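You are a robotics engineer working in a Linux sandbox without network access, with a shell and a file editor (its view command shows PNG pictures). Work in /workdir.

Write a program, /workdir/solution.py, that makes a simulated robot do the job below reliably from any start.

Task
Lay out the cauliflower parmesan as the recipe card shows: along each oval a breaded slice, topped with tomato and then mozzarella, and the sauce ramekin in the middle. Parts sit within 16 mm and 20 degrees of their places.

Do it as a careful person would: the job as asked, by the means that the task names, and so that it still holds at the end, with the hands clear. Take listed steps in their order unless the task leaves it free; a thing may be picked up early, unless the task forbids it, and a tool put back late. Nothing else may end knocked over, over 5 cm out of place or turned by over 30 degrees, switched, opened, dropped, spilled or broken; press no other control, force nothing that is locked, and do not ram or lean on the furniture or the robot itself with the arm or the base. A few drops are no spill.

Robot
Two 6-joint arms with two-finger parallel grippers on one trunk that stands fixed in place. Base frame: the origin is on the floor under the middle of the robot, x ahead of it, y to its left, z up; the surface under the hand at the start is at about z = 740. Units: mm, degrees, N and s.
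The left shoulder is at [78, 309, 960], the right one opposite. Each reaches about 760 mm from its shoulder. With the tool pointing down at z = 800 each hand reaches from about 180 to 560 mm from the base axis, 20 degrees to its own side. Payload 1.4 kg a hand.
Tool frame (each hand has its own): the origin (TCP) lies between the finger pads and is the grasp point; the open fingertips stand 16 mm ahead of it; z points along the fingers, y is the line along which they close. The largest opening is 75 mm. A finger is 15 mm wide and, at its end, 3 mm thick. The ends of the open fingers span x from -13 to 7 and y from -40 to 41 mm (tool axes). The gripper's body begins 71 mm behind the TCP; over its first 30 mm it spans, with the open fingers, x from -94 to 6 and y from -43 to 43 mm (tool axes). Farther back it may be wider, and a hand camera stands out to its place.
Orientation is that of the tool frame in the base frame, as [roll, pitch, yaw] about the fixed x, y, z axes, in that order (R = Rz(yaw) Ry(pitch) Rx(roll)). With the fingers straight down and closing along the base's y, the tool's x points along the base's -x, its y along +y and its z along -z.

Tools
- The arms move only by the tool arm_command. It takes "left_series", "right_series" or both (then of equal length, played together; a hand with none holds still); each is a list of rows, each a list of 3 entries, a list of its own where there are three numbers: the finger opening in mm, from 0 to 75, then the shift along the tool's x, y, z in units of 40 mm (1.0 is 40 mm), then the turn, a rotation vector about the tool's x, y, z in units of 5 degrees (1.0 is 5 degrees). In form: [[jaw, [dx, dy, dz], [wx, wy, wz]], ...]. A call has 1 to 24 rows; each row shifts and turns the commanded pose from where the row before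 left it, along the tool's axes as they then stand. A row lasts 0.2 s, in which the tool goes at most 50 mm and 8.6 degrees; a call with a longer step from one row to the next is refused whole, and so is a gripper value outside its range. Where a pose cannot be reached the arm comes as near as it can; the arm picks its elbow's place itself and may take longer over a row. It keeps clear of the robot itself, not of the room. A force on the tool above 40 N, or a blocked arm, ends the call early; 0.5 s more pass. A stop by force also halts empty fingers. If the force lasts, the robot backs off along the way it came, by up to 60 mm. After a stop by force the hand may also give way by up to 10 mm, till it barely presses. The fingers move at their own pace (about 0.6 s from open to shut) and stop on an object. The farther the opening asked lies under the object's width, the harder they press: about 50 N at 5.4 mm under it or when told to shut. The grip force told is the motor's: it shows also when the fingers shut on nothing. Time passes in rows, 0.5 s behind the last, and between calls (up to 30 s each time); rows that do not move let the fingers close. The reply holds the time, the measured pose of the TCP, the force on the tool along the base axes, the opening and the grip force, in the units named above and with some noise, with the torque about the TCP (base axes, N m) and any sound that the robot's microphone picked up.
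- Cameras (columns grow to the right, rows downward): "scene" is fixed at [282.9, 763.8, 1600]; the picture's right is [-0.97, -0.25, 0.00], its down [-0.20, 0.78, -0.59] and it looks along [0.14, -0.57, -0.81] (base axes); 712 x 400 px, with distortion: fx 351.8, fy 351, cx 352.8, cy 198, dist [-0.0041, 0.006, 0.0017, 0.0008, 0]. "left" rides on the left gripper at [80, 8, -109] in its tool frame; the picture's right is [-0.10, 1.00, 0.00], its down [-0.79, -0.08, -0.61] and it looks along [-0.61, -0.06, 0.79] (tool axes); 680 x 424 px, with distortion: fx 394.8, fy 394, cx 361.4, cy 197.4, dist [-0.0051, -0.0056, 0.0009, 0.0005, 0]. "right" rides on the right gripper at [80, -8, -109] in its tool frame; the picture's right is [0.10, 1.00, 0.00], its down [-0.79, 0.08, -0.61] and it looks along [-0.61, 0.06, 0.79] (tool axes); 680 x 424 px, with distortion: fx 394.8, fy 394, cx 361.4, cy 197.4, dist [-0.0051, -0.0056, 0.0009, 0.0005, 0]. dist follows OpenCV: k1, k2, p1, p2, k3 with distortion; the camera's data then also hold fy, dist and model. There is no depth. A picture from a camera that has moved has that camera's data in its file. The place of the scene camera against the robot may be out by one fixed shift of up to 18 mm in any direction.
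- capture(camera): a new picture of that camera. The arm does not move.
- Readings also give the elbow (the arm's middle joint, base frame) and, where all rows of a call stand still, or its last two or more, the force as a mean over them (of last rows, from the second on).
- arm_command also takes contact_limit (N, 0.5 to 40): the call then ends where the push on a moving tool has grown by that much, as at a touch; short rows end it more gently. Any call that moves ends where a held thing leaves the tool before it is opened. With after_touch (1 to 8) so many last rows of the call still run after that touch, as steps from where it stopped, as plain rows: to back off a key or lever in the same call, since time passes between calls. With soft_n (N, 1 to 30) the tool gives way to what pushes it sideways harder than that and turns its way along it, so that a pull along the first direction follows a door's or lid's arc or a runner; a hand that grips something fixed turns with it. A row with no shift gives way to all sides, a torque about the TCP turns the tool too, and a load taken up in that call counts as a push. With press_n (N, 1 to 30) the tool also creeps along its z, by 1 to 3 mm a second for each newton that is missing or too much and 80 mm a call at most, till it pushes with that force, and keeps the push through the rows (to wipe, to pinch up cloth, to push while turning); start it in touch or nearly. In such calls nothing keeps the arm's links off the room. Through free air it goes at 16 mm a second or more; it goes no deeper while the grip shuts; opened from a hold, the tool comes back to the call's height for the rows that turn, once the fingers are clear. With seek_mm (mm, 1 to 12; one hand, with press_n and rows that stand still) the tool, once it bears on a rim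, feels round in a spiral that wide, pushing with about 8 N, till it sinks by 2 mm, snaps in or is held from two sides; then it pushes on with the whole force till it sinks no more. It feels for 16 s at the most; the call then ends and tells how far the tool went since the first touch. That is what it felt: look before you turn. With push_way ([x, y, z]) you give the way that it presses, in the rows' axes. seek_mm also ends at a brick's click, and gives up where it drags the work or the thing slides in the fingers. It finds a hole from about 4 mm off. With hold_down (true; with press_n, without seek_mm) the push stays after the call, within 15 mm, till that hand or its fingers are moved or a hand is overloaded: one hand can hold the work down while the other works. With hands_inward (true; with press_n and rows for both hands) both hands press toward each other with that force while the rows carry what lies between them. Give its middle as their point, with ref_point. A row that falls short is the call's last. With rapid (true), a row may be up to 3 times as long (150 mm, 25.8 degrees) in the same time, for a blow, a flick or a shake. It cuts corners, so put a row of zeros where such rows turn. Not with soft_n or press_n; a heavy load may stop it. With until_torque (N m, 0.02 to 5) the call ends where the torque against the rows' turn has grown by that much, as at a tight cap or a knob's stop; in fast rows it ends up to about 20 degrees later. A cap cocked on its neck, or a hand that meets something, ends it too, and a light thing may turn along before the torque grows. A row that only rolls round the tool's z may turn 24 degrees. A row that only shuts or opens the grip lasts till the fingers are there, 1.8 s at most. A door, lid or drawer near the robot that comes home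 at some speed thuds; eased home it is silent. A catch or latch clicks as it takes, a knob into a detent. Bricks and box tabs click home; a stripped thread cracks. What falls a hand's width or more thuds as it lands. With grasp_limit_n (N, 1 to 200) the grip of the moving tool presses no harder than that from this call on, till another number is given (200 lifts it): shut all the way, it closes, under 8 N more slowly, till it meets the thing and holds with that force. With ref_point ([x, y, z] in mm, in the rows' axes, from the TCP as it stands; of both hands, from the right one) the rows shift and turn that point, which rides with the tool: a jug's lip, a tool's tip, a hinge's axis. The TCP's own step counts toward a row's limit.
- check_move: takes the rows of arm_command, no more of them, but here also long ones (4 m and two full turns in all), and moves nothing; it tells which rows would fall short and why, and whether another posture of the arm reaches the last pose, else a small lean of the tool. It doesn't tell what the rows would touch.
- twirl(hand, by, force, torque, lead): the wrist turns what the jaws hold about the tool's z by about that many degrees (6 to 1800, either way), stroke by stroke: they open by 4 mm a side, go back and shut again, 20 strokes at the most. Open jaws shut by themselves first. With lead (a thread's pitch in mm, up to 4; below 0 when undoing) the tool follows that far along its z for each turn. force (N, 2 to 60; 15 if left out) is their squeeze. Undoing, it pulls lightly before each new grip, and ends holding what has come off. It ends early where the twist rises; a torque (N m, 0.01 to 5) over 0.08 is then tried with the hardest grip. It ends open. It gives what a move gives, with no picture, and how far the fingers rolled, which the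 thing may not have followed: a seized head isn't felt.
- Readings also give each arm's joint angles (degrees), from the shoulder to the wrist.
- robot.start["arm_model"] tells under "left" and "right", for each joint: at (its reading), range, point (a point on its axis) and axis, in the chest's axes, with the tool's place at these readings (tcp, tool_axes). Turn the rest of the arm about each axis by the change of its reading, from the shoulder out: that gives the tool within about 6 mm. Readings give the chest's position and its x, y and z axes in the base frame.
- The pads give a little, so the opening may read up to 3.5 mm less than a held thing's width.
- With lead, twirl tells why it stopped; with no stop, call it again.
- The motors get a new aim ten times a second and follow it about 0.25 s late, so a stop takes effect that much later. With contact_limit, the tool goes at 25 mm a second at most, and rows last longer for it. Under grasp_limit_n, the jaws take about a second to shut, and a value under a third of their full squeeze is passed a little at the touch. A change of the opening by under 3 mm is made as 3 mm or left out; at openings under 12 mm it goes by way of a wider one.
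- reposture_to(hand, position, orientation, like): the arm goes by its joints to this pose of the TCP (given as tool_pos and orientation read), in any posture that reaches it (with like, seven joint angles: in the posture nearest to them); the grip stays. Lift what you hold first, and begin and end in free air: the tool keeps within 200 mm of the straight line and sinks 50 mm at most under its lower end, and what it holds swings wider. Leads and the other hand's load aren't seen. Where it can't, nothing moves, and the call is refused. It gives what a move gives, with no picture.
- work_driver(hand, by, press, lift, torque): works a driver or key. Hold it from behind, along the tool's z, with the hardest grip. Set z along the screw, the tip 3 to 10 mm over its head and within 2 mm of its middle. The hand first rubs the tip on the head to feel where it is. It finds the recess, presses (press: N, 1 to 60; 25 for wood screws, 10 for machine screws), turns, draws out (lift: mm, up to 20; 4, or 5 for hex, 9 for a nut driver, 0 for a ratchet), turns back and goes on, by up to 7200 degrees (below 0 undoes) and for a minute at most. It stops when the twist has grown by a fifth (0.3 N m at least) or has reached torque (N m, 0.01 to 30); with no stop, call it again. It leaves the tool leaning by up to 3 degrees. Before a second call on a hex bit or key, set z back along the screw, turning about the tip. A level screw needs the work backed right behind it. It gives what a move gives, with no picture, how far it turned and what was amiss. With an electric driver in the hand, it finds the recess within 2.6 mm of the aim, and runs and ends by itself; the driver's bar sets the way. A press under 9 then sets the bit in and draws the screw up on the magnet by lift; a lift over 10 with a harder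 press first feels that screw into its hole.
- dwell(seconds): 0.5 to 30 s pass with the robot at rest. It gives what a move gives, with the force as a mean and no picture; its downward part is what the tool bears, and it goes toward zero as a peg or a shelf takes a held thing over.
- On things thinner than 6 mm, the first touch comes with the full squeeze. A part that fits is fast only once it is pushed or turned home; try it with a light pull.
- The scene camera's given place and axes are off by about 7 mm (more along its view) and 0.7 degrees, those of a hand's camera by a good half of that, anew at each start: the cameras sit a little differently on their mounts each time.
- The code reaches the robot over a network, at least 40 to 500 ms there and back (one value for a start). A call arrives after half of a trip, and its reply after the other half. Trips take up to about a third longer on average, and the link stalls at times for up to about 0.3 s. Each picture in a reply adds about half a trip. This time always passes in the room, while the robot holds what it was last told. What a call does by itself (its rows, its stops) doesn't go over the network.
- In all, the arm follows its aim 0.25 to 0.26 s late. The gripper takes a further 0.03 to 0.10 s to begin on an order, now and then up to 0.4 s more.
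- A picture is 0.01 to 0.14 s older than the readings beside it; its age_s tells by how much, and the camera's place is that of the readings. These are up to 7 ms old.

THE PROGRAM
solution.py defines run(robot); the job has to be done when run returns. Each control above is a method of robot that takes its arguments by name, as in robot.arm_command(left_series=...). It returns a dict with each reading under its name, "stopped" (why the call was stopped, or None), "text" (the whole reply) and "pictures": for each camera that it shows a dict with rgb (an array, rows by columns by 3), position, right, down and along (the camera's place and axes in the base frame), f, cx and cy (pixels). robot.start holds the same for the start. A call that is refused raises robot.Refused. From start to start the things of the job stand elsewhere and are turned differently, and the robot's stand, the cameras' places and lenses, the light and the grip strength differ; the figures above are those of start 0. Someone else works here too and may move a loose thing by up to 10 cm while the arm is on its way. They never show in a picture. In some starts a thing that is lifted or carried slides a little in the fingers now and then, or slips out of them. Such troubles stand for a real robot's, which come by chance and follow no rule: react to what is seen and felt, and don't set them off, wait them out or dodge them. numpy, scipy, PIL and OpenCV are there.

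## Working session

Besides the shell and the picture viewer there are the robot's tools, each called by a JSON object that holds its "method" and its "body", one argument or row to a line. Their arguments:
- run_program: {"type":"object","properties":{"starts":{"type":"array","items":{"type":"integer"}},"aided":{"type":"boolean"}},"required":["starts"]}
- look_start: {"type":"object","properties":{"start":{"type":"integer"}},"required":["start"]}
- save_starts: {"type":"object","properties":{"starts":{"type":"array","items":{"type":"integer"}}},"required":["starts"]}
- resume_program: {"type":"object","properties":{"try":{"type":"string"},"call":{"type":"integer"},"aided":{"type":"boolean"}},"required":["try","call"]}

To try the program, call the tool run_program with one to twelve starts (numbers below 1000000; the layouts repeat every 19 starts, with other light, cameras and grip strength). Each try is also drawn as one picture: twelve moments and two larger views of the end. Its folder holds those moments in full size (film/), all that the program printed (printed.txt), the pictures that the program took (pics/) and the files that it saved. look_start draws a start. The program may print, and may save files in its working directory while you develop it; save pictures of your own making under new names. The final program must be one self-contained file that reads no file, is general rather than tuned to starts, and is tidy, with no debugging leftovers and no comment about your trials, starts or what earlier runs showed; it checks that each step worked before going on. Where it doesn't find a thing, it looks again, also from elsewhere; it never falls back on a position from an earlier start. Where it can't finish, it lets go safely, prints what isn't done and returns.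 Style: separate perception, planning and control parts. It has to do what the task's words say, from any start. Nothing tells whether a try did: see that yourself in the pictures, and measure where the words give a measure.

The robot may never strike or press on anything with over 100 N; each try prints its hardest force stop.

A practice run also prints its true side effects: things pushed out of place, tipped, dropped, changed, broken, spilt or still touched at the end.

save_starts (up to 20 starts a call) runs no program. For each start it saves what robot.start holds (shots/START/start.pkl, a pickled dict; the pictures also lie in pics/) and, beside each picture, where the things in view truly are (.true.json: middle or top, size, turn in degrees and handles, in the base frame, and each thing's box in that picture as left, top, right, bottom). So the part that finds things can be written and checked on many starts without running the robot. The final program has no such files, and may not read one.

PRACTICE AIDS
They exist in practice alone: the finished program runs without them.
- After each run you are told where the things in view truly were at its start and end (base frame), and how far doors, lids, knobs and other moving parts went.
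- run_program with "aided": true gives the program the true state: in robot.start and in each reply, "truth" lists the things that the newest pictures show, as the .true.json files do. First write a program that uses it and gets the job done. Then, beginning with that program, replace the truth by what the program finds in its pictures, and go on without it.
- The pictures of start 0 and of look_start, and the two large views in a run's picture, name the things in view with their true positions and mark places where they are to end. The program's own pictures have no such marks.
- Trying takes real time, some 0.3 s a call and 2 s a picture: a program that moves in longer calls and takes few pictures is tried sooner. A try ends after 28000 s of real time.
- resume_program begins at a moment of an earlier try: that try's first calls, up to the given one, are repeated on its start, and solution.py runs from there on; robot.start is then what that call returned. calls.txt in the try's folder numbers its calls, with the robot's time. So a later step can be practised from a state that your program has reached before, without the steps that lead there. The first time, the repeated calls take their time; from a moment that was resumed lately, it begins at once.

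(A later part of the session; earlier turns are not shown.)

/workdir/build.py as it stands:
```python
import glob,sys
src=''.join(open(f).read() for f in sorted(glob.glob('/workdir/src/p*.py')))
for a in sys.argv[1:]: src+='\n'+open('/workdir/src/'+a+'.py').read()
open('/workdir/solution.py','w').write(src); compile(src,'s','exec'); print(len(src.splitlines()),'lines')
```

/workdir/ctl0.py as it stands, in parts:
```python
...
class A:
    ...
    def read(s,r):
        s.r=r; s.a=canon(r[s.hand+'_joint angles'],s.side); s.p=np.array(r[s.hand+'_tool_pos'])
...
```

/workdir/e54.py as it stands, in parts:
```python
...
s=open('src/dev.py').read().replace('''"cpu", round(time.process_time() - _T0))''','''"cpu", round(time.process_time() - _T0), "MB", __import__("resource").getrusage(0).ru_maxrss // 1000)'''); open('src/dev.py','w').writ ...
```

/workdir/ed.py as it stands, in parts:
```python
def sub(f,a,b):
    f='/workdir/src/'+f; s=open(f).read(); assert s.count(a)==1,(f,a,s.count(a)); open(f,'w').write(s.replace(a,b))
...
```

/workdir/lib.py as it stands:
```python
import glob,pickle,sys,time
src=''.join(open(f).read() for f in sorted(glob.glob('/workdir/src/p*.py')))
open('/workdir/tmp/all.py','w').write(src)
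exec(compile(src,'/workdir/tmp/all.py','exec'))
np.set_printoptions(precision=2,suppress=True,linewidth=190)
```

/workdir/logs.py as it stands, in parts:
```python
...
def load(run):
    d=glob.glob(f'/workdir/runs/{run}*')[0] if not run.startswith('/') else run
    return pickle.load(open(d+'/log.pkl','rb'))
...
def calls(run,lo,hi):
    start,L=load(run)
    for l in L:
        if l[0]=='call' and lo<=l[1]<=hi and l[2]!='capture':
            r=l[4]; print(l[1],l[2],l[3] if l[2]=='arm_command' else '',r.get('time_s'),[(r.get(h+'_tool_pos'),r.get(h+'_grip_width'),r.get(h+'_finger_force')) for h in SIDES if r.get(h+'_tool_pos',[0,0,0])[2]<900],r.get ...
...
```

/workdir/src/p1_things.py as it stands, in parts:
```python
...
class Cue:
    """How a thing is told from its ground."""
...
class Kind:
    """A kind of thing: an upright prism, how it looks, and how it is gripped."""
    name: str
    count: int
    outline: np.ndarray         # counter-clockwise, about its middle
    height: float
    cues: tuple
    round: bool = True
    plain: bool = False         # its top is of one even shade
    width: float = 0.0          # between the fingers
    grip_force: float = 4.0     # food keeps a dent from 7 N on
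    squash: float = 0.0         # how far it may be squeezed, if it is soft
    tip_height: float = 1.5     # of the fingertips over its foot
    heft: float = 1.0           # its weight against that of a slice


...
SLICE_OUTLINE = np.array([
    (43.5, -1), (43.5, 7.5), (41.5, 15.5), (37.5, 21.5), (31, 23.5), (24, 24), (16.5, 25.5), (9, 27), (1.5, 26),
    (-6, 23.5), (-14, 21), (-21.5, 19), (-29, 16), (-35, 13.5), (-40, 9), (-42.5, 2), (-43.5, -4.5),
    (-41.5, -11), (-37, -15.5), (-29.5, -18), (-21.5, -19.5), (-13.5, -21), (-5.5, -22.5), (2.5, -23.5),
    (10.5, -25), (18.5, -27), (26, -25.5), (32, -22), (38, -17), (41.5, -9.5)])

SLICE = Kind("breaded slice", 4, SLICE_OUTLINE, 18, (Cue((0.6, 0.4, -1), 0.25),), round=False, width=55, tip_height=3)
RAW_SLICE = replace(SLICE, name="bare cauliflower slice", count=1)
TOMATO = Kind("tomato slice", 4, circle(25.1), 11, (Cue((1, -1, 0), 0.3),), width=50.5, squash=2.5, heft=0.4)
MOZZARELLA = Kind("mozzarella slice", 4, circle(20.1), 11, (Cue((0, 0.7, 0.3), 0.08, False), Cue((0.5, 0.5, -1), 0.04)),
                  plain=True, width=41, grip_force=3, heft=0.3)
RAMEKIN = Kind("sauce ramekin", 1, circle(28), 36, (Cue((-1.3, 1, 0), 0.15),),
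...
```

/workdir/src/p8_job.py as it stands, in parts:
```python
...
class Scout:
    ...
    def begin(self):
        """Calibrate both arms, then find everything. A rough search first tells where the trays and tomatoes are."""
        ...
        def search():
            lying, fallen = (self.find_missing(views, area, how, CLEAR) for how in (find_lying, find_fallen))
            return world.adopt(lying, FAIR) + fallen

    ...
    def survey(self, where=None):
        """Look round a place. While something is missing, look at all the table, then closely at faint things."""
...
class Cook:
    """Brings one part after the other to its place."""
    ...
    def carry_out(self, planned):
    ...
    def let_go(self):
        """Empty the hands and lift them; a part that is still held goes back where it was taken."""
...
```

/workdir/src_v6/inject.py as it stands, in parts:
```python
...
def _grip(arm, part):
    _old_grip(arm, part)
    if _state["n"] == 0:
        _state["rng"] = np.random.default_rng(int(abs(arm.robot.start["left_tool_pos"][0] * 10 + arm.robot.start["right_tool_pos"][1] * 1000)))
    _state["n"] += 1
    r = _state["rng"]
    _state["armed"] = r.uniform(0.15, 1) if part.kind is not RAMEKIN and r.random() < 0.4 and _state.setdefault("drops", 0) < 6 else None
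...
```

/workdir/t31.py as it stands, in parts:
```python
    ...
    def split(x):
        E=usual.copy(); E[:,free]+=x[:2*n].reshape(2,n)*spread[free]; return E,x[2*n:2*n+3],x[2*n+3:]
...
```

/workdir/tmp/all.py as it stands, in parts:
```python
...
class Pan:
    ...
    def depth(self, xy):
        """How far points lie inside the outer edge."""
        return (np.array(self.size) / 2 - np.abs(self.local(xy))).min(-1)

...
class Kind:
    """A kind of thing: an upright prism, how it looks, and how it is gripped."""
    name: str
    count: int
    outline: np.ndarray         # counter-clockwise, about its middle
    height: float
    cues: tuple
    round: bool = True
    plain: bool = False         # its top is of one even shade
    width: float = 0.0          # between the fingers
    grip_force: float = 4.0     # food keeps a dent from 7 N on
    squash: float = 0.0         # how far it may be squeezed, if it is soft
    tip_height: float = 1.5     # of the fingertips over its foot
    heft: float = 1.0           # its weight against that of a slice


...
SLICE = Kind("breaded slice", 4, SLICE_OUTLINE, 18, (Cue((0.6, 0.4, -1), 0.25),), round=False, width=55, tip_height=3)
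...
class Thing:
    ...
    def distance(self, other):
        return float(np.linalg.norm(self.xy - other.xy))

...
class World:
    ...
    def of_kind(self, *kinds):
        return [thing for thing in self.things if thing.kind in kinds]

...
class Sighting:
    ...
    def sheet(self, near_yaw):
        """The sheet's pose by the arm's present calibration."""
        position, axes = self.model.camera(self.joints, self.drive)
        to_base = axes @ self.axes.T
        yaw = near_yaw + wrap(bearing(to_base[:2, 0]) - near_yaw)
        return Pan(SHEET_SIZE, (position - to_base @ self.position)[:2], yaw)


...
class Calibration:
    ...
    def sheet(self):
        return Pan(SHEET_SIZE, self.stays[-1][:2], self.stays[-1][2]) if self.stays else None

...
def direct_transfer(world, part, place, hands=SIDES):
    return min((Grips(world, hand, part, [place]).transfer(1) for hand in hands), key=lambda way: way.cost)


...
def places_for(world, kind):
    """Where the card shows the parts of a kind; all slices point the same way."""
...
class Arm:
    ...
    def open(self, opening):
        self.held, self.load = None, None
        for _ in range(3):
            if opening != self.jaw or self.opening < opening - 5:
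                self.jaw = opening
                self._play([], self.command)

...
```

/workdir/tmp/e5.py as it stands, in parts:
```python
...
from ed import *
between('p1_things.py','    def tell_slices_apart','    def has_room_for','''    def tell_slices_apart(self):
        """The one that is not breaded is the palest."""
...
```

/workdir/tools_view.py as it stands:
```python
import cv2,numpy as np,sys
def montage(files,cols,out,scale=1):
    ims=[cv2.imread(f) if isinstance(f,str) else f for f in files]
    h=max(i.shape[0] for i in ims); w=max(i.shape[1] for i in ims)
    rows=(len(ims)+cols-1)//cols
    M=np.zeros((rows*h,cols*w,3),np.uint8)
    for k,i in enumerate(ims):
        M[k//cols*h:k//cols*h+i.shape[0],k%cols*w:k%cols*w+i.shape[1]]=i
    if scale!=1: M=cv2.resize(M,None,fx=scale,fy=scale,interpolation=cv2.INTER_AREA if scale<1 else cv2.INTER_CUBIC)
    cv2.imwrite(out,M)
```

```bash
cd /workdir && ls runs | tr '\n' ' '; ls runs/024_start64; grep -rl -i "dent\b\|dented\|squash\|crush" runs --include=*.txt --include=*.json | head; grep -n "grip 5[0-9.]* \(1[0-9]\|2[0-9]\)" runs/024_start64/trace.txt | head -4; python -c "
from logs import *
import re
tr=open('runs/024_start64/trace.txt').read()
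for n in re.findall(r'#(\d+) grip 5\S+ (?:1\d|2\d)',tr)[:3]: calls('024_start64',int(n)-1,int(n)+4); print()"
```

```text
010_start0 011_start0 012_start1 012_start2 012_start3 012_start4 013_start0 014_start0 015_start14 015_start3 015_start4 015_start5 016_start19 016_start20 016_start21 016_start25 016_start26 016_start27 016_start28 016_start29 017_start1 018_start20 018_start21 018_start28 018_start29 019_start30 019_start31 019_start32 019_start34 019_start35 019_start36 019_start37 020_start44 020_start45 020_start46 021_start44 021_start45 021_start47 021_start48 022_start52 022_start53 022_start55 022_start56 022_start57 022_start58 022_start60 022_start61 022_start62 022_start63 023_start54 023_start55 023_start58 023_start59 023_start62 023_start63 024_start55 024_start58 024_start62 024_start64 024_start65 024_start66 calls.txt
film
film.png
log.pkl
pics
printed.txt
solution.py
trace.txt
11:   #136 grip 51.5 21.5
19:   #163 grip 50.2 18.9
91:   #488 grip 51.2 19.3
166:   #732 grip 55.6 17.3
135 arm_command {} 355.2 [([377.0, 535.5, 763.7], 74.9, 0.0)]  
136 arm_command {'grasp_limit_n': 4.0} 358.1 [([376.9, 535.8, 762.1], 51.5, 21.5)]  
137 arm_command {} 361.3 [([381.0, 536.1, 830.1], 52.5, 6.7)]  
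138 arm_command {} 366.8 [([354.3, 194.2, 845.9], 52.5, 7.9)]  
139 arm_command {} 369.6 [([351.1, 123.4, 850.3], 52.5, 7.4)]  

162 arm_command {} 412.5 [([475.0, 652.9, 767.3], 74.4, 0.4)]  
163 arm_command {'grasp_limit_n': 4.0} 415.2 [([474.7, 652.4, 767.2], 50.2, 18.9)]  
164 arm_command {} 419.3 [([475.5, 651.6, 836.6], 23.9, 0.0)] stopped in row 12 (left hand): the held thing left the tool; the commanded pose is now the measured one 
165 dwell  421.4 [([475.4, 651.7, 836.5], 0.0, 0.0)]  
166 arm_command {} 422.8 [([475.4, 651.7, 836.4], 74.4, 0.0)]  
167 reposture_to  423.6 [([475.5, 651.4, 836.3], 74.4, 0.1)]  

487 arm_command {} 1285.2 [([439.3, 648.4, 768.8], 74.1, 0.0)]  
488 arm_command {'grasp_limit_n': 4.0} 1288.2 [([439.2, 648.3, 766.9], 51.2, 19.3)]  
489 arm_command {} 1291.4 [([439.3, 647.7, 831.0], 52.5, 8.3)]  
490 arm_command {} 1297.0 [([373.7, 364.1, 833.6], 52.5, 8.1)]  
491 arm_command {} 1298.4 [([373.7, 361.3, 835.9], 52.5, 8.1)]  
```

```bash
cd /workdir && cat > src/griptest.py <<'EOF'
def _work(c):
    c.scout.begin()
    w = c.world
    homes = [replace(t) for t in w.of_kind(SLICE)]
    goals = places_for(w, SLICE)
    k = int(abs(c.robot.start["left_tool_pos"][0] * 10))
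    for i in range(16):
        force = (4.0, 12.0)[(i + k) % 2]
        object.__setattr__(SLICE, "grip_force", force)
        try:
            parts = w.of_kind(SLICE)
            part = parts[0]
            targets = homes if w.sheet.depth(part.xy) > 0 else places_for(w, SLICE)
            targets = [p for p in targets if all(p.distance(o) > 75 for o in w.things if o is not part)]
            t = min((direct_transfer(w, part, p) for p in targets), key=lambda t: t.cost)
            if t.cost > 10:
                w.things.remove(part); w.things.append(part); continue
            c.carry_out(t)
            print("%d:%d ok" % (i, force))
        except Surprise as s:
            print("%d:%d %s" % (i, force, s))
            c.let_go(); c.scout.survey(s.where)
Cook.work = _work
EOF
python build.py dev griptest
```

```text
2099 lines
```

{"method": "run_program", "body": {
  "starts": [64,53,66,62,55,29],
  "aided": true
}}

```text
start 64: the program ran to its end; ended at 830 s after 344 calls; force stops 0; side effects: none; picture: runs/025_start64/film.png
truly, at the start (base frame, mm): lined baking sheet middle [500.0, 233.0, 747.0], turned -1.0 degrees; breaded cauliflower slice middle [380.0, 647.0, 753.0], turned -84.0 degrees; tomato slice middle [389.0, -91.0, 749.0], turned -88.0 degrees; vegan mozzarella slice middle [386.0, -18.0, 749.0], turned -88.0 degrees; breaded cauliflower slice middle [385.0, 529.0, 753.0], turned 89.0 degrees; tomato slice middle [486.0, -14.0, 749.0], turned -38.0 degrees; vegan mozzarella slice middle [392.0, -164.0, 749.0], turned -88.0 degrees; breaded cauliflower slice middle [480.0, 651.0, 753.0], turned 96.0 degrees; tomato slice middle [492.0, -160.0, 749.0], turned 12.0 degrees; vegan mozzarella slice middle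 [489.0, -87.0, 749.0], turned -88.0 degrees; breaded cauliflower slice middle [485.0, 533.0, 753.0], turned -91.0 degrees; tomato slice middle [589.0, -83.0, 749.0], turned 62.0 degrees; vegan mozzarella slice middle [591.0, -156.0, 749.0], turned -88.0 degrees; sauce ramekin middle [590.0, 536.0, 762.0], turned -88.0 degrees; cauliflower tray middle [487.0, 592.0, 747.0], turned -88.0 degrees; unbreaded cauliflower slice middle [585.0, 648.0, 752.0], turned -80.0 degrees
truly, at the end (base frame, mm): lined baking sheet middle [500.0, 233.0, 747.0], turned -1.0 degrees; breaded cauliflower slice middle [380.0, 647.0, 753.0], turned -84.0 degrees; tomato slice middle [389.0, -91.0, 749.0], turned -88.0 degrees; vegan mozzarella slice middle [386.0, -18.0, 749.0], turned -88.0 degrees; breaded cauliflower slice middle [484.0, 532.0, 753.0], turned -92.0 degrees; tomato slice middle [486.0, -14.0, 749.0], turned -38.0 degrees; vegan mozzarella slice middle [392.0, -164.0, 749.0], turned -88.0 degrees; breaded cauliflower slice middle [480.0, 654.0, 753.0], turned 96.0 degrees; tomato slice middle [492.0, -160.0, 749.0], turned 12.0 degrees; vegan mozzarella slice middle [489.0, -87.0, 749.0], turned -88.0 degrees; breaded cauliflower slice middle [391.0, 530.0, 753.0], turned 94.0 degrees; tomato slice middle [589.0, -83.0, 749.0], turned 62.0 degrees; vegan mozzarella slice middle [591.0, -156.0, 749.0], turned -88.0 degrees; sauce ramekin middle [589.0, 536.0, 762.0], turned -88.0 degrees; cauliflower tray middle [487.0, 592.0, 747.0], turned -88.0 degrees; unbreaded cauliflower slice middle [585.0, 648.0, 752.0], turned -80.0 degrees
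0:12 ok
2:12 ok
3:4 ok
4:12 ok
6:12 ok
7:4 ok
8:12 ok
10:12 ok
11:4 ok
13:4 ok
15:4 ok
Not in place: 4 x breaded slice, 4 x tomato slice, 4 x mozzarella slice, 1 x sauce ramekin.
calls 344 time 829.8 cpu 91 MB 276

start 53: the program ran to its end; ended at 1124 s after 436 calls; force stops 0; side effects: none; picture: runs/025_start53/film.png
truly, at the start (base frame, mm): lined baking sheet middle [403.0, 109.0, 747.0], turned -88.0 degrees; breaded cauliflower slice middle [237.0, 487.0, 753.0], turned -76.0 degrees; tomato slice middle [236.0, -210.0, 749.0], turned -90.0 degrees; vegan mozzarella slice middle [236.0, -137.0, 749.0], turned -90.0 degrees; breaded cauliflower slice middle [258.0, 371.0, 753.0], turned 97.0 degrees; tomato slice middle [336.0, -136.0, 749.0], turned -40.0 degrees; vegan mozzarella slice middle [236.0, -283.0, 749.0], turned -90.0 degrees; breaded cauliflower slice middle [336.0, 505.0, 753.0], turned 104.0 degrees; tomato slice middle [336.0, -282.0, 749.0], turned 10.0 degrees; vegan mozzarella slice middle [336.0, -209.0, 749.0], turned -90.0 degrees; breaded cauliflower slice middle [356.0, 389.0, 753.0], turned -83.0 degrees; tomato slice middle [436.0, -209.0, 749.0], turned 60.0 degrees; vegan mozzarella slice middle [436.0, -282.0, 749.0], turned -90.0 degrees; sauce ramekin middle [460.0, 406.0, 762.0], turned -80.0 degrees; cauliflower tray middle [351.0, 448.0, 747.0], turned -80.0 degrees; unbreaded cauliflower slice middle [440.0, 516.0, 752.0], turned -72.0 degrees
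truly, at the end (base frame, mm): lined baking sheet middle [403.0, 109.0, 747.0], turned -88.0 degrees; breaded cauliflower slice middle [354.0, 386.0, 753.0], turned -78.0 degrees; tomato slice middle [236.0, -210.0, 749.0], turned -90.0 degrees; breaded cauliflower slice middle [359.0, 16.0, 753.0], turned -89.0 degrees; tomato slice middle [336.0, -136.0, 749.0], turned -40.0 degrees; vegan mozzarella slice middle [236.0, -283.0, 749.0], turned -90.0 degrees; breaded cauliflower slice middle [339.0, 507.0, 753.0], turned 104.0 degrees; tomato slice middle [336.0, -282.0, 749.0], turned 10.0 degrees; breaded cauliflower slice middle [234.0, 490.0, 753.0], turned -77.0 degrees; tomato slice middle [436.0, -209.0, 749.0], turned 60.0 degrees; vegan mozzarella slice middle [436.0, -282.0, 749.0], turned -90.0 degrees; sauce ramekin middle [460.0, 406.0, 762.0], turned -80.0 degrees; cauliflower tray middle [351.0, 448.0, 747.0], turned -80.0 degrees; unbreaded cauliflower slice middle [440.0, 516.0, 752.0], turned -72.0 degrees; topping tray middle [336.0, -209.0, 747.0], turned -90.0 degrees
0:12 ok
1:4 ok
2:12 ok
3:4 ok
4:12 ok
5:4 ok
7:4 ok
8:12 ok
9:4 ok
10:12 ok
11:4 ok
12:12 ok
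13:4 ok
14:12 ok
15:4 ok
Not in place: 3 x breaded slice, 4 x tomato slice, 4 x mozzarella slice, 1 x sauce ramekin.
calls 436 time 1124.4 cpu 48 MB 287

start 66: the program ran to its end; ended at 882 s after 360 calls; force stops 0; side effects: none; picture: runs/025_start66/film.png
truly, at the start (base frame, mm): lined baking sheet middle [453.0, 140.0, 747.0], turned -7.0 degrees; breaded cauliflower slice middle [346.0, 533.0, 753.0], turned -92.0 degrees; tomato slice middle [337.0, -153.0, 749.0], turned -89.0 degrees; vegan mozzarella slice middle [336.0, -80.0, 749.0], turned -89.0 degrees; breaded cauliflower slice middle [333.0, 416.0, 753.0], turned 81.0 degrees; tomato slice middle [436.0, -78.0, 749.0], turned -39.0 degrees; vegan mozzarella slice middle [338.0, -226.0, 749.0], turned -89.0 degrees; breaded cauliflower slice middle [445.0, 522.0, 753.0], turned 88.0 degrees; tomato slice middle [438.0, -224.0, 749.0], turned 11.0 degrees; vegan mozzarella slice middle [437.0, -151.0, 749.0], turned -89.0 degrees; breaded cauliflower slice middle [432.0, 405.0, 753.0], turned -99.0 degrees; tomato slice middle [537.0, -149.0, 749.0], turned 61.0 degrees; vegan mozzarella slice middle [538.0, -222.0, 749.0], turned -89.0 degrees; sauce ramekin middle [536.0, 392.0, 762.0], turned -96.0 degrees; cauliflower tray middle [443.0, 463.0, 747.0], turned -96.0 degrees; topping tray middle [437.0, -151.0, 747.0], turned -89.0 degrees
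truly, at the end (base frame, mm): lined baking sheet middle [453.0, 140.0, 747.0], turned -7.0 degrees; breaded cauliflower slice middle [346.0, 533.0, 753.0], turned -92.0 degrees; tomato slice middle [337.0, -153.0, 749.0], turned -89.0 degrees; vegan mozzarella slice middle [336.0, -80.0, 749.0], turned -89.0 degrees; breaded cauliflower slice middle [446.0, 522.0, 753.0], turned 88.0 degrees; tomato slice middle [436.0, -78.0, 749.0], turned -39.0 degrees; vegan mozzarella slice middle [338.0, -226.0, 749.0], turned -89.0 degrees; breaded cauliflower slice middle [429.0, 402.0, 753.0], turned -99.0 degrees; tomato slice middle [438.0, -224.0, 749.0], turned 11.0 degrees; vegan mozzarella slice middle [437.0, -151.0, 749.0], turned -89.0 degrees; breaded cauliflower slice middle [333.0, 415.0, 753.0], turned 79.0 degrees; tomato slice middle [537.0, -149.0, 749.0], turned 61.0 degrees; vegan mozzarella slice middle [538.0, -222.0, 749.0], turned -89.0 degrees; sauce ramekin middle [536.0, 392.0, 762.0], turned -96.0 degrees; cauliflower tray middle [443.0, 463.0, 747.0], turned -96.0 degrees; topping tray middle [437.0, -151.0, 747.0], turned -89.0 degrees
0:4 ok
2:4 ok
3:12 ok
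4:4 ok
6:4 ok
7:12 ok
8:4 ok
10:4 ok
11:12 ok
12:4 ok
14:4 ok
15:12 ok
Not in place: 4 x breaded slice, 4 x tomato slice, 4 x mozzarella slice, 1 x sauce ramekin.
calls 360 time 881.7 cpu 50 MB 276

start 62: the program ran to its end; ended at 1057 s after 424 calls; force stops 0; side effects: none; picture: runs/025_start62/film.png
truly, at the start (base frame, mm): lined baking sheet middle [391.0, 205.0, 747.0], turned 172.0 degrees; breaded cauliflower slice middle [324.0, 547.0, 753.0], turned -84.0 degrees; tomato slice middle [304.0, -112.0, 749.0], turned -93.0 degrees; vegan mozzarella slice middle [308.0, -39.0, 749.0], turned -93.0 degrees; breaded cauliflower slice middle [327.0, 429.0, 753.0], turned 89.0 degrees; tomato slice middle [408.0, -44.0, 749.0], turned -43.0 degrees; vegan mozzarella slice middle [300.0, -185.0, 749.0], turned -93.0 degrees; breaded cauliflower slice middle [424.0, 550.0, 753.0], turned 96.0 degrees; tomato slice middle [399.0, -190.0, 749.0], turned 7.0 degrees; vegan mozzarella slice middle [403.0, -117.0, 749.0], turned -93.0 degrees; breaded cauliflower slice middle [427.0, 432.0, 753.0], turned -91.0 degrees; tomato slice middle [503.0, -123.0, 749.0], turned 57.0 degrees; vegan mozzarella slice middle [499.0, -196.0, 749.0], turned -93.0 degrees; sauce ramekin middle [532.0, 434.0, 762.0], turned -88.0 degrees; topping tray middle [403.0, -117.0, 747.0], turned -93.0 degrees; cauliflower tray middle [430.0, 491.0, 747.0], turned -88.0 degrees
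truly, at the end (base frame, mm): lined baking sheet middle [391.0, 205.0, 747.0], turned 172.0 degrees; breaded cauliflower slice middle [324.0, 547.0, 753.0], turned -84.0 degrees; tomato slice middle [304.0, -112.0, 749.0], turned -93.0 degrees; vegan mozzarella slice middle [308.0, -39.0, 749.0], turned -93.0 degrees; breaded cauliflower slice middle [428.0, 550.0, 753.0], turned 94.0 degrees; tomato slice middle [408.0, -44.0, 749.0], turned -43.0 degrees; breaded cauliflower slice middle [475.0, 139.0, 753.0], turned -6.0 degrees; tomato slice middle [399.0, -190.0, 749.0], turned 7.0 degrees; vegan mozzarella slice middle [403.0, -117.0, 749.0], turned -93.0 degrees; breaded cauliflower slice middle [316.0, 265.0, 753.0], turned -9.0 degrees; tomato slice middle [503.0, -123.0, 749.0], turned 57.0 degrees; vegan mozzarella slice middle [499.0, -196.0, 749.0], turned -93.0 degrees; sauce ramekin middle [532.0, 434.0, 762.0], turned -88.0 degrees; cauliflower tray middle [430.0, 491.0, 747.0], turned -88.0 degrees; unbreaded cauliflower slice middle [529.0, 546.0, 752.0], turned -80.0 degrees; topping tray middle [403.0, -117.0, 747.0], turned -93.0 degrees
1:12 ok
2:4 ok
3:12 ok
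5:12 ok
6:4 ok
7:12 ok
8:4 ok
10:4 ok
11:12 ok
12:4 ok
13:12 ok
15:12 ok
Not in place: 2 x breaded slice, 4 x tomato slice, 4 x mozzarella slice, 1 x sauce ramekin.
calls 424 time 1057.0 cpu 170 MB 359

start 55: the program ran to its end; ended at 1207 s after 460 calls; force stops 0; side effects: none; picture: runs/025_start55/film.png
truly, at the start (base frame, mm): lined baking sheet middle [430.0, 114.0, 747.0], turned -84.0 degrees; breaded cauliflower slice middle [365.0, 490.0, 753.0], turned -72.0 degrees; tomato slice middle [335.0, -228.0, 749.0], turned -91.0 degrees; vegan mozzarella slice middle [337.0, -155.0, 749.0], turned -91.0 degrees; breaded cauliflower slice middle [394.0, 376.0, 753.0], turned 101.0 degrees; tomato slice middle [437.0, -157.0, 749.0], turned -41.0 degrees; vegan mozzarella slice middle [334.0, -301.0, 749.0], turned -91.0 degrees; breaded cauliflower slice middle [462.0, 514.0, 753.0], turned 108.0 degrees; tomato slice middle [434.0, -303.0, 749.0], turned 9.0 degrees; vegan mozzarella slice middle [435.0, -230.0, 749.0], turned -91.0 degrees; breaded cauliflower slice middle [491.0, 400.0, 753.0], turned -79.0 degrees; tomato slice middle [535.0, -232.0, 749.0], turned 59.0 degrees; vegan mozzarella slice middle [534.0, -305.0, 749.0], turned -91.0 degrees; sauce ramekin middle [593.0, 425.0, 762.0], turned -76.0 degrees; topping tray middle [435.0, -230.0, 747.0], turned -91.0 degrees; cauliflower tray middle [481.0, 458.0, 747.0], turned -76.0 degrees
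truly, at the end (base frame, mm): lined baking sheet middle [430.0, 114.0, 747.0], turned -84.0 degrees; breaded cauliflower slice middle [391.0, 22.0, 753.0], turned -87.0 degrees; tomato slice middle [335.0, -228.0, 749.0], turned -91.0 degrees; vegan mozzarella slice middle [337.0, -155.0, 749.0], turned -91.0 degrees; breaded cauliflower slice middle [405.0, 375.0, 753.0], turned 103.0 degrees; tomato slice middle [437.0, -157.0, 749.0], turned -41.0 degrees; vegan mozzarella slice middle [334.0, -301.0, 749.0], turned -91.0 degrees; breaded cauliflower slice middle [501.0, 399.0, 753.0], turned -80.0 degrees; tomato slice middle [434.0, -303.0, 749.0], turned 9.0 degrees; vegan mozzarella slice middle [435.0, -230.0, 749.0], turned -91.0 degrees; breaded cauliflower slice middle [472.0, 515.0, 753.0], turned 106.0 degrees; tomato slice middle [535.0, -232.0, 749.0], turned 59.0 degrees; vegan mozzarella slice middle [534.0, -305.0, 749.0], turned -91.0 degrees; sauce ramekin middle [608.0, 428.0, 762.0], turned -76.0 degrees; topping tray middle [435.0, -230.0, 747.0], turned -91.0 degrees; cauliflower tray middle [496.0, 463.0, 747.0], turned -76.0 degrees
0:12 ok
1:4 ok
2:12 ok
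3:4 a breaded slice slipped out
4:12 ok
5:4 ok
7:4 a breaded slice slipped out
8:12 ok
9:4 ok
10:12 ok
11:4 ok
12:12 ok
13:4 ok
14:12 ok
15:4 ok
Not in place: 3 x breaded slice, 4 x tomato slice, 4 x mozzarella slice, 1 x sauce ramekin.
calls 460 time 1207.0 cpu 62 MB 278

start 29: the program ran to its end; ended at 1168 s after 450 calls; force stops 0; side effects: none; picture: runs/025_start29/film.png
truly, at the start (base frame, mm): lined baking sheet middle [338.0, 144.0, 747.0], turned -96.0 degrees; breaded cauliflower slice middle [274.0, 521.0, 753.0], turned -89.0 degrees; tomato slice middle [247.0, -191.0, 749.0], turned -94.0 degrees; vegan mozzarella slice middle [252.0, -118.0, 749.0], turned -94.0 degrees; breaded cauliflower slice middle [269.0, 404.0, 753.0], turned 84.0 degrees; tomato slice middle [352.0, -124.0, 749.0], turned -44.0 degrees; vegan mozzarella slice middle [243.0, -264.0, 749.0], turned -94.0 degrees; breaded cauliflower slice middle [374.0, 517.0, 753.0], turned 91.0 degrees; tomato slice middle [343.0, -270.0, 749.0], turned 6.0 degrees; vegan mozzarella slice middle [347.0, -197.0, 749.0], turned -94.0 degrees; breaded cauliflower slice middle [369.0, 399.0, 753.0], turned -96.0 degrees; tomato slice middle [447.0, -203.0, 749.0], turned 56.0 degrees; vegan mozzarella slice middle [443.0, -276.0, 749.0], turned -94.0 degrees; sauce ramekin middle [474.0, 393.0, 762.0], turned -93.0 degrees; topping tray middle [347.0, -197.0, 747.0], turned -94.0 degrees; cauliflower tray middle [377.0, 458.0, 747.0], turned -93.0 degrees
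truly, at the end (base frame, mm): lined baking sheet middle [338.0, 144.0, 747.0], turned -96.0 degrees; tomato slice middle [247.0, -191.0, 749.0], turned -94.0 degrees; vegan mozzarella slice middle [252.0, -118.0, 749.0], turned -94.0 degrees; breaded cauliflower slice middle [367.0, 399.0, 753.0], turned -94.0 degrees; tomato slice middle [352.0, -124.0, 749.0], turned -44.0 degrees; vegan mozzarella slice middle [243.0, -264.0, 749.0], turned -94.0 degrees; breaded cauliflower slice middle [278.0, 60.0, 753.0], turned -96.0 degrees; tomato slice middle [343.0, -270.0, 749.0], turned 6.0 degrees; vegan mozzarella slice middle [347.0, -197.0, 749.0], turned -94.0 degrees; tomato slice middle [447.0, -203.0, 749.0], turned 56.0 degrees; vegan mozzarella slice middle [443.0, -276.0, 749.0], turned -94.0 degrees; sauce ramekin middle [474.0, 393.0, 762.0], turned -93.0 degrees; cauliflower tray middle [377.0, 458.0, 747.0], turned -93.0 degrees; topping tray middle [347.0, -197.0, 747.0], turned -94.0 degrees; unbreaded cauliflower slice middle [478.0, 505.0, 752.0], turned -85.0 degrees
0:12 ok
1:4 ok
2:12 ok
3:4 ok
4:12 ok
5:4 ok
6:12 ok
8:12 ok
9:4 ok
10:12 ok
11:4 ok
12:12 ok
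13:4 ok
14:12 ok
15:4 ok
Not in place: 3 x breaded slice, 4 x tomato slice, 4 x mozzarella slice, 1 x sauce ramekin.
calls 450 time 1167.8 cpu 52 MB 273
```

```bash
cd /workdir && python - <<'EOF'
from logs import *
start,L=load('025_start55'); last=None
for l in L:
    if l[0]=='view' and l[2]['truth']:
        for t in l[2]['truth']:
            if t['name'].startswith('cauliflower tray'):
                if last is None or np.linalg.norm(np.array(t['centre'])-last)>.9: print(l[1],t['centre'],t['yaw'])
                last=np.array(t['centre'])
EOF
grep -n "" runs/025_start55/trace.txt | sed -n '28,80p' | cut -c1-170
```

```text
5 [481.0, 458.0, 747.0] -76.0
265 [488.0, 462.0, 747.0] -76.0
417 [495.0, 463.0, 747.0] -76.0
459 [496.0, 463.0, 747.0] -76.0
28:   #182 down [338.8 497.3 763.5] gap [-2.4 -0.8 -1.2] w 74.0 0.9
29:   #183 grip 54.0 11.8
30:   #187 place [-3.1  1.7] -0.1 views 1
31:   #191 down [350.5 204.7 764.2] gap [-2.   0.7 -0.1] w 53.6 11.3
32:   #196 confirm [-0.4  0.8] 2.0 views 1
33:2:12 ok
34:#196 left breaded slice [468.4 408.6] -> [449.4 216.4] cost 0.4 [468.1 410.  763.5 -77.7   5. ] 74.0
35:   #198 confirm [-0.7  2. ] 3.0 views 1
36:   #201 look [-0.7  0. ]
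37:   #202 down [466.6 411.9 763.5] gap [ 1.3  0.6 -0.3] w 73.6 0.0
38:   #203 grip 56.2 2.7
39:   #204 STOP stopped in row 6 (left hand): the held thing left the tool; the commanded pose is now the  []
40:3:4 a breaded slice slipped out
41:#207 survey [470.8 412.1]
42:   sheet [411.4 122.7] -82.5 trays [(array([458.8, 467.3]), 16), (array([ 430. , -222.6]), 0)]
43:   s(573,438,744)0.90 u(540,549,744,-62,r0.07)0.79 t(329,-223,744)0.94 t(430,-295,744)0.94 t(429,-148,744)0.93 t(530,-221,744)0.90 m(328,-149,744)0.96 m(529,-294,744)0
44:   things 14 [473.8 407. ] 744.0 (0, 0) 0.9454832817795049
45:#218 left breaded slice [368.7  36.9] -> [442.1 525.7] cost 0.2 [368.3  38.2 763.5 -73.5   5. ] 74.0
46:   #221 confirm [0.5 0.5] 2.0 views 1
47:   #226 look [0.7 0.7]
48:   #228 down [369.5  39.4 763.5] gap [-1.9  0.4 -0.1] w 74.4 0.0
49:   #229 grip 53.3 11.1
50:   #230 place [0. 0.] 0.0 views 0
51:   #236 down [442.5 524.4 763.1] gap [-1.9 -1.7 -5.1] w 52.5 7.9
52:   #241 confirm [4. 4.] 1.0 views 1
53:4:12 ok
54:#241 left breaded slice [469.   42.5] -> [342.  495.9] cost 1.4 [468.7  44.8 763.9 -82.4  10. ] 74.0
55:   #244 confirm [ 3.2 -1.9] -0.9 views 1
56:   #247 look [-2.   6.7]
57:   #251 down [469.9  49.7 763.9] gap [ 1.1 -1.1  3.1] w 73.6 0.1
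58:   #252 grip 50.3 19.9
59:   #253 place [0. 0.] 0.0 views 0
60:   #260 down [341.2 498.1 760.3] gap [-0.4 -0.7 -4. ] w 51.8 6.8
61:   #267 confirm [10.  -0.7] -4.0 views 2
62:5:4 ok
63:#267 left breaded slice [487.8 410.3] -> [377.1  26.1] cost 0.7 [487.4 411.7 763.5 -72.2   5. ] 74.0
64:   #271 confirm [-6.7  2.7] 0.0 views 2
65:   #275 look [-2.  -2.7]
66:   #278 down [478.7 411.7 763.5] gap [ 1.2 -0.5 -0.3] w 73.6 0.0
67:   #279 grip 52.9 18.8
68:   #280 STOP stopped in row 11 (left hand): the held thing left the tool; the commanded pose is now the []
69:7:4 a breaded slice slipped out
70:#282 survey [484.2 412.9]
71:   sheet [415. 120.] -82.4 trays [(array([466.1, 469.3]), 15), (array([ 430. , -222.6]), 0)]
72:   s(580,444,744)0.90 u(547,555,744,-62,r0.07)0.79 t(329,-223,744)0.94 t(430,-295,744)0.94 t(429,-148,744)0.93 t(530,-221,744)0.90 m(328,-149,744)0.96 m(529,-294,744)0
73:   things 14 [485.3 405.2] 744.0 (0, 0) 0.758041259178299
74:#294 left breaded slice [456.  533.4] -> [377.1  26.1] cost 0.6 [456.5 532.1 763.5 110.6   5. ] 74.0
75:   #297 confirm [-2.   0.7] 0.0 views 1
76:   #300 look [-1.3  2.7]
77:   #304 down [453.2 535.5 763.5] gap [-0.3  0.1 -1.1] w 74.4 0.0
78:   #305 grip 55.5 7.6
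79:   #309 place [-2.2  1.4] -0.1 views 1
80:   #312 down [374.7  28.9 764.1] gap [-0.7  0.6 -1.1] w 55.5 7.1
```

```bash
cd /workdir && cat > t50.py <<'EOF'
from logs import *
import re
for d in sorted(sum((glob.glob(f'runs/{r}*') for r in sys.argv[1:]),[])):
    try: tr=open(d+'/trace.txt').read()
    except Exception: continue
    if 'slipped' not in tr or '023_start62' in d: continue
    start,L=pickle.load(open(d+'/log.pkl','rb')); C={l[1]:l for l in L if l[0]=='call'}
    for b in re.split(r'\n(?=#\d+ (?:left|right))',tr)[1:]:
        g=re.search(r'#(\d+) grip (\S+) (\S+)',b)
        if g and 'slipped' in b and 'breaded' in b.split('\n')[0]:
            n=int(g[1]); h=b.split()[1]; s=re.search(r'#(\d+) STOP stopped in row (\d+)',b); m=int(s[1]) if s else n+1
            dn=re.search(r'down \[(.*?)\] gap \[(.*?)\]',b); pk=re.search(r'cost \S+ \[(.*?)\]',b)[1].split()
            print(d[5:],n,'pick',np.array(pk,float).round(),'gapz',dn[2].split()[2],'row',s and s[2],[(round(C[k][4]['time_s']-C[n][4]['time_s'],1),C[k][4][h+'_grip_width'],C[k][4][h+'_finger_force']) for k in range(n,m+1) if C[k][2]!='capture'])
EOF
python t50.py 016 022 023 024 025
```

```text
Traceback (most recent call last):
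  File "/workdir/t50.py", line 12, in <module>
    dn=re.search(r'down \[(.*?)\] gap \[(.*?)\]',b); pk=re.search(r'cost \S+ \[(.*?)\]',b)[1].split()
                                                        ~~~~~~~~~~~~~~~~~~~~~~~~~~~~~~~~~~^^^
TypeError: 'NoneType' object is not subscriptable
```

```bash
cd /workdir && sed -i "s/pk=re.search(r'cost \\\\S+ \\\\\[(.\*?)\\\\\]',b)\[1\].split()/pk=(re.search(r'cost \\\\S+ \\\\[(.*?)\\\\]',b) or dn)[1].split()/" t50.py && python t50.py 016 022 023 024 025
```

```text
016_start28 198 pick [359. 526. 764.] gapz -0.3 row 15 [(0.0, 53.1, 2.8), (3.2, 53.1, 3.4), (8.1, 24.6, 0.1)]
016_start29 136 pick [373. 392. 764.] gapz -0.4 row 9 [(0.0, 52.4, 5.7), (3.1, 52.4, 5.5), (5.9, 42.7, 4.2)]
016_start29 184 pick [279. 517. 764.] gapz -0.2 row 13 [(0.0, 52.5, 2.8), (3.2, 52.5, 3.5), (6.8, 37.1, 0.1)]
022_start53 135 pick [322. 509. 764. 105.   5.] gapz -0.9 row 22 [(0.0, 54.9, 2.7), (3.4, 54.9, 3.6), (9.6, 35.4, 0.1)]
022_start53 253 pick [386. 390. 789.  41.   5.] gapz 0. row 9 [(0.0, 53.6, 6.4), (2.8, 46.5, 0.3)]
022_start53 415 pick [252. 350. 764.  99.  25.] gapz 0.5 row 14 [(0.0, 43.4, 5.9), (3.3, 43.4, 5.9), (7.4, 22.9, 0.1)]
022_start55 159 pick [469. 412. 764. -78.   5.] gapz -0.1 row 9 [(0.0, 54.8, 6.7), (3.2, 35.5, 0.0)]
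022_start56 174 pick [349. 391. 764.  75.   5.] gapz 1.4 row 10 [(0.0, 54.1, 7.7), (3.8, 54.1, 8.1), (7.3, 35.6, 0.1)]
022_start58 156 pick [380. 360. 764. -92.   5.] gapz -0.7 row 11 [(0.0, 55.1, 2.1), (2.8, 44.1, 0.1)]
022_start60 183 pick [356. 356. 764.  81.   5.] gapz -1. row 24 [(0.0, 53.2, 7.5), (3.3, 53.2, 7.4), (10.4, 31.2, 0.0)]
022_start62 178 pick [333. 427. 764.  89.   5.] gapz -1. row 9 [(0.0, 53.4, 6.8), (3.6, 53.4, 6.9), (6.2, 42.0, 0.1)]
022_start62 208 pick [429. 549. 764.  98.   5.] gapz 3.1 row 16 [(0.0, 54.5, 5.9), (3.4, 54.3, 5.5), (9.1, 54.3, 6.0), (13.1, 54.3, 5.6), (19.0, 26.2, 0.1)]
023_start55 218 pick [371. 380. 764. 104.   5.] gapz -0.6 row 12 [(0.0, 55.1, 6.2), (3.3, 55.1, 6.1), (7.1, 38.9, 0.1)]
023_start63 137 pick [409. 465. 764.  87.   5.] gapz 2.1 row 10 [(0.0, 54.8, 4.2), (3.3, 54.8, 3.9), (8.0, 54.8, 3.3), (11.1, 41.1, 0.1)]
024_start55 196 pick [373. 382. 764. 104.   5.] gapz -0.7 row 7 [(0.0, 56.2, 4.3), (2.6, 35.9, 0.1)]
024_start64 163 pick [452. 655. 764.  99.  15.] gapz 2.7 row 12 [(0.0, 50.2, 18.9), (4.1, 23.9, 0.0)]
024_start64 230 pick [468. 558. 764. 122.   5.] gapz 2.5 row 16 [(0.0, 54.1, 6.5), (3.2, 54.1, 5.8), (8.2, 26.8, 0.1)]
024_start64 340 pick [356. 651. 764.  98.   5.] gapz 1.9 row 9 [(0.0, 52.8, 5.1), (3.5, 22.9, 0.1)]
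024_start65 153 pick [389. 491. 764.  87.   5.] gapz 0.5 row 14 [(0.0, 54.6, 3.1), (3.2, 54.6, 3.3), (8.9, 54.6, 3.8), (10.1, 54.6, 3.4), (14.3, 35.1, 0.0)]
024_start66 138 pick [340. 407. 764.  80.   5.] gapz 0.3 row 6 [(0.0, 54.8, 3.5), (3.0, 54.8, 3.8), (8.5, 54.8, 3.7), (11.1, 29.0, 0.3)]
024_start66 223 pick [ 438.  392.  763. -100.   -5.] gapz 0.9 row 11 [(0.0, 56.3, 3.3), (3.2, 56.3, 2.7), (6.1, 45.8, 0.1)]
025_start55 203 pick [468. 410. 764. -78.   5.] gapz -0.3 row 6 [(0.0, 56.2, 2.7), (2.0, 42.2, 0.1)]
025_start55 279 pick [487. 412. 764. -72.   5.] gapz -0.3 row 11 [(0.0, 52.9, 18.8), (3.4, 34.4, 0.0)]
```

```bash
cd /workdir && python - <<'EOF'
import sys; sys.path.insert(0,'/workdir')
from ed import *
sub('p1_things.py','''SLICE = Kind("breaded slice", 4, SLICE_OUTLINE, 18, (Cue((0.6, 0.4, -1), 0.25),), round=False, width=55, tip_height=3)
''','''SLICE = Kind("breaded slice", 4, SLICE_OUTLINE, 18, (Cue((0.6, 0.4, -1), 0.25),),
             round=False, width=55, grip_force=12, tip_height=3)
''')
sub('p1_things.py','''    grip_force: float = 4.0     # food keeps a dent from 7 N on
''','''    grip_force: float = 3.0     # soft food keeps a dent from 7 N on
''')
sub('p1_things.py','plain=True, width=41, grip_force=3, heft=0.3)','plain=True, width=41, heft=0.3)')
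EOF
python build.py dev
```

```text
2076 lines
```

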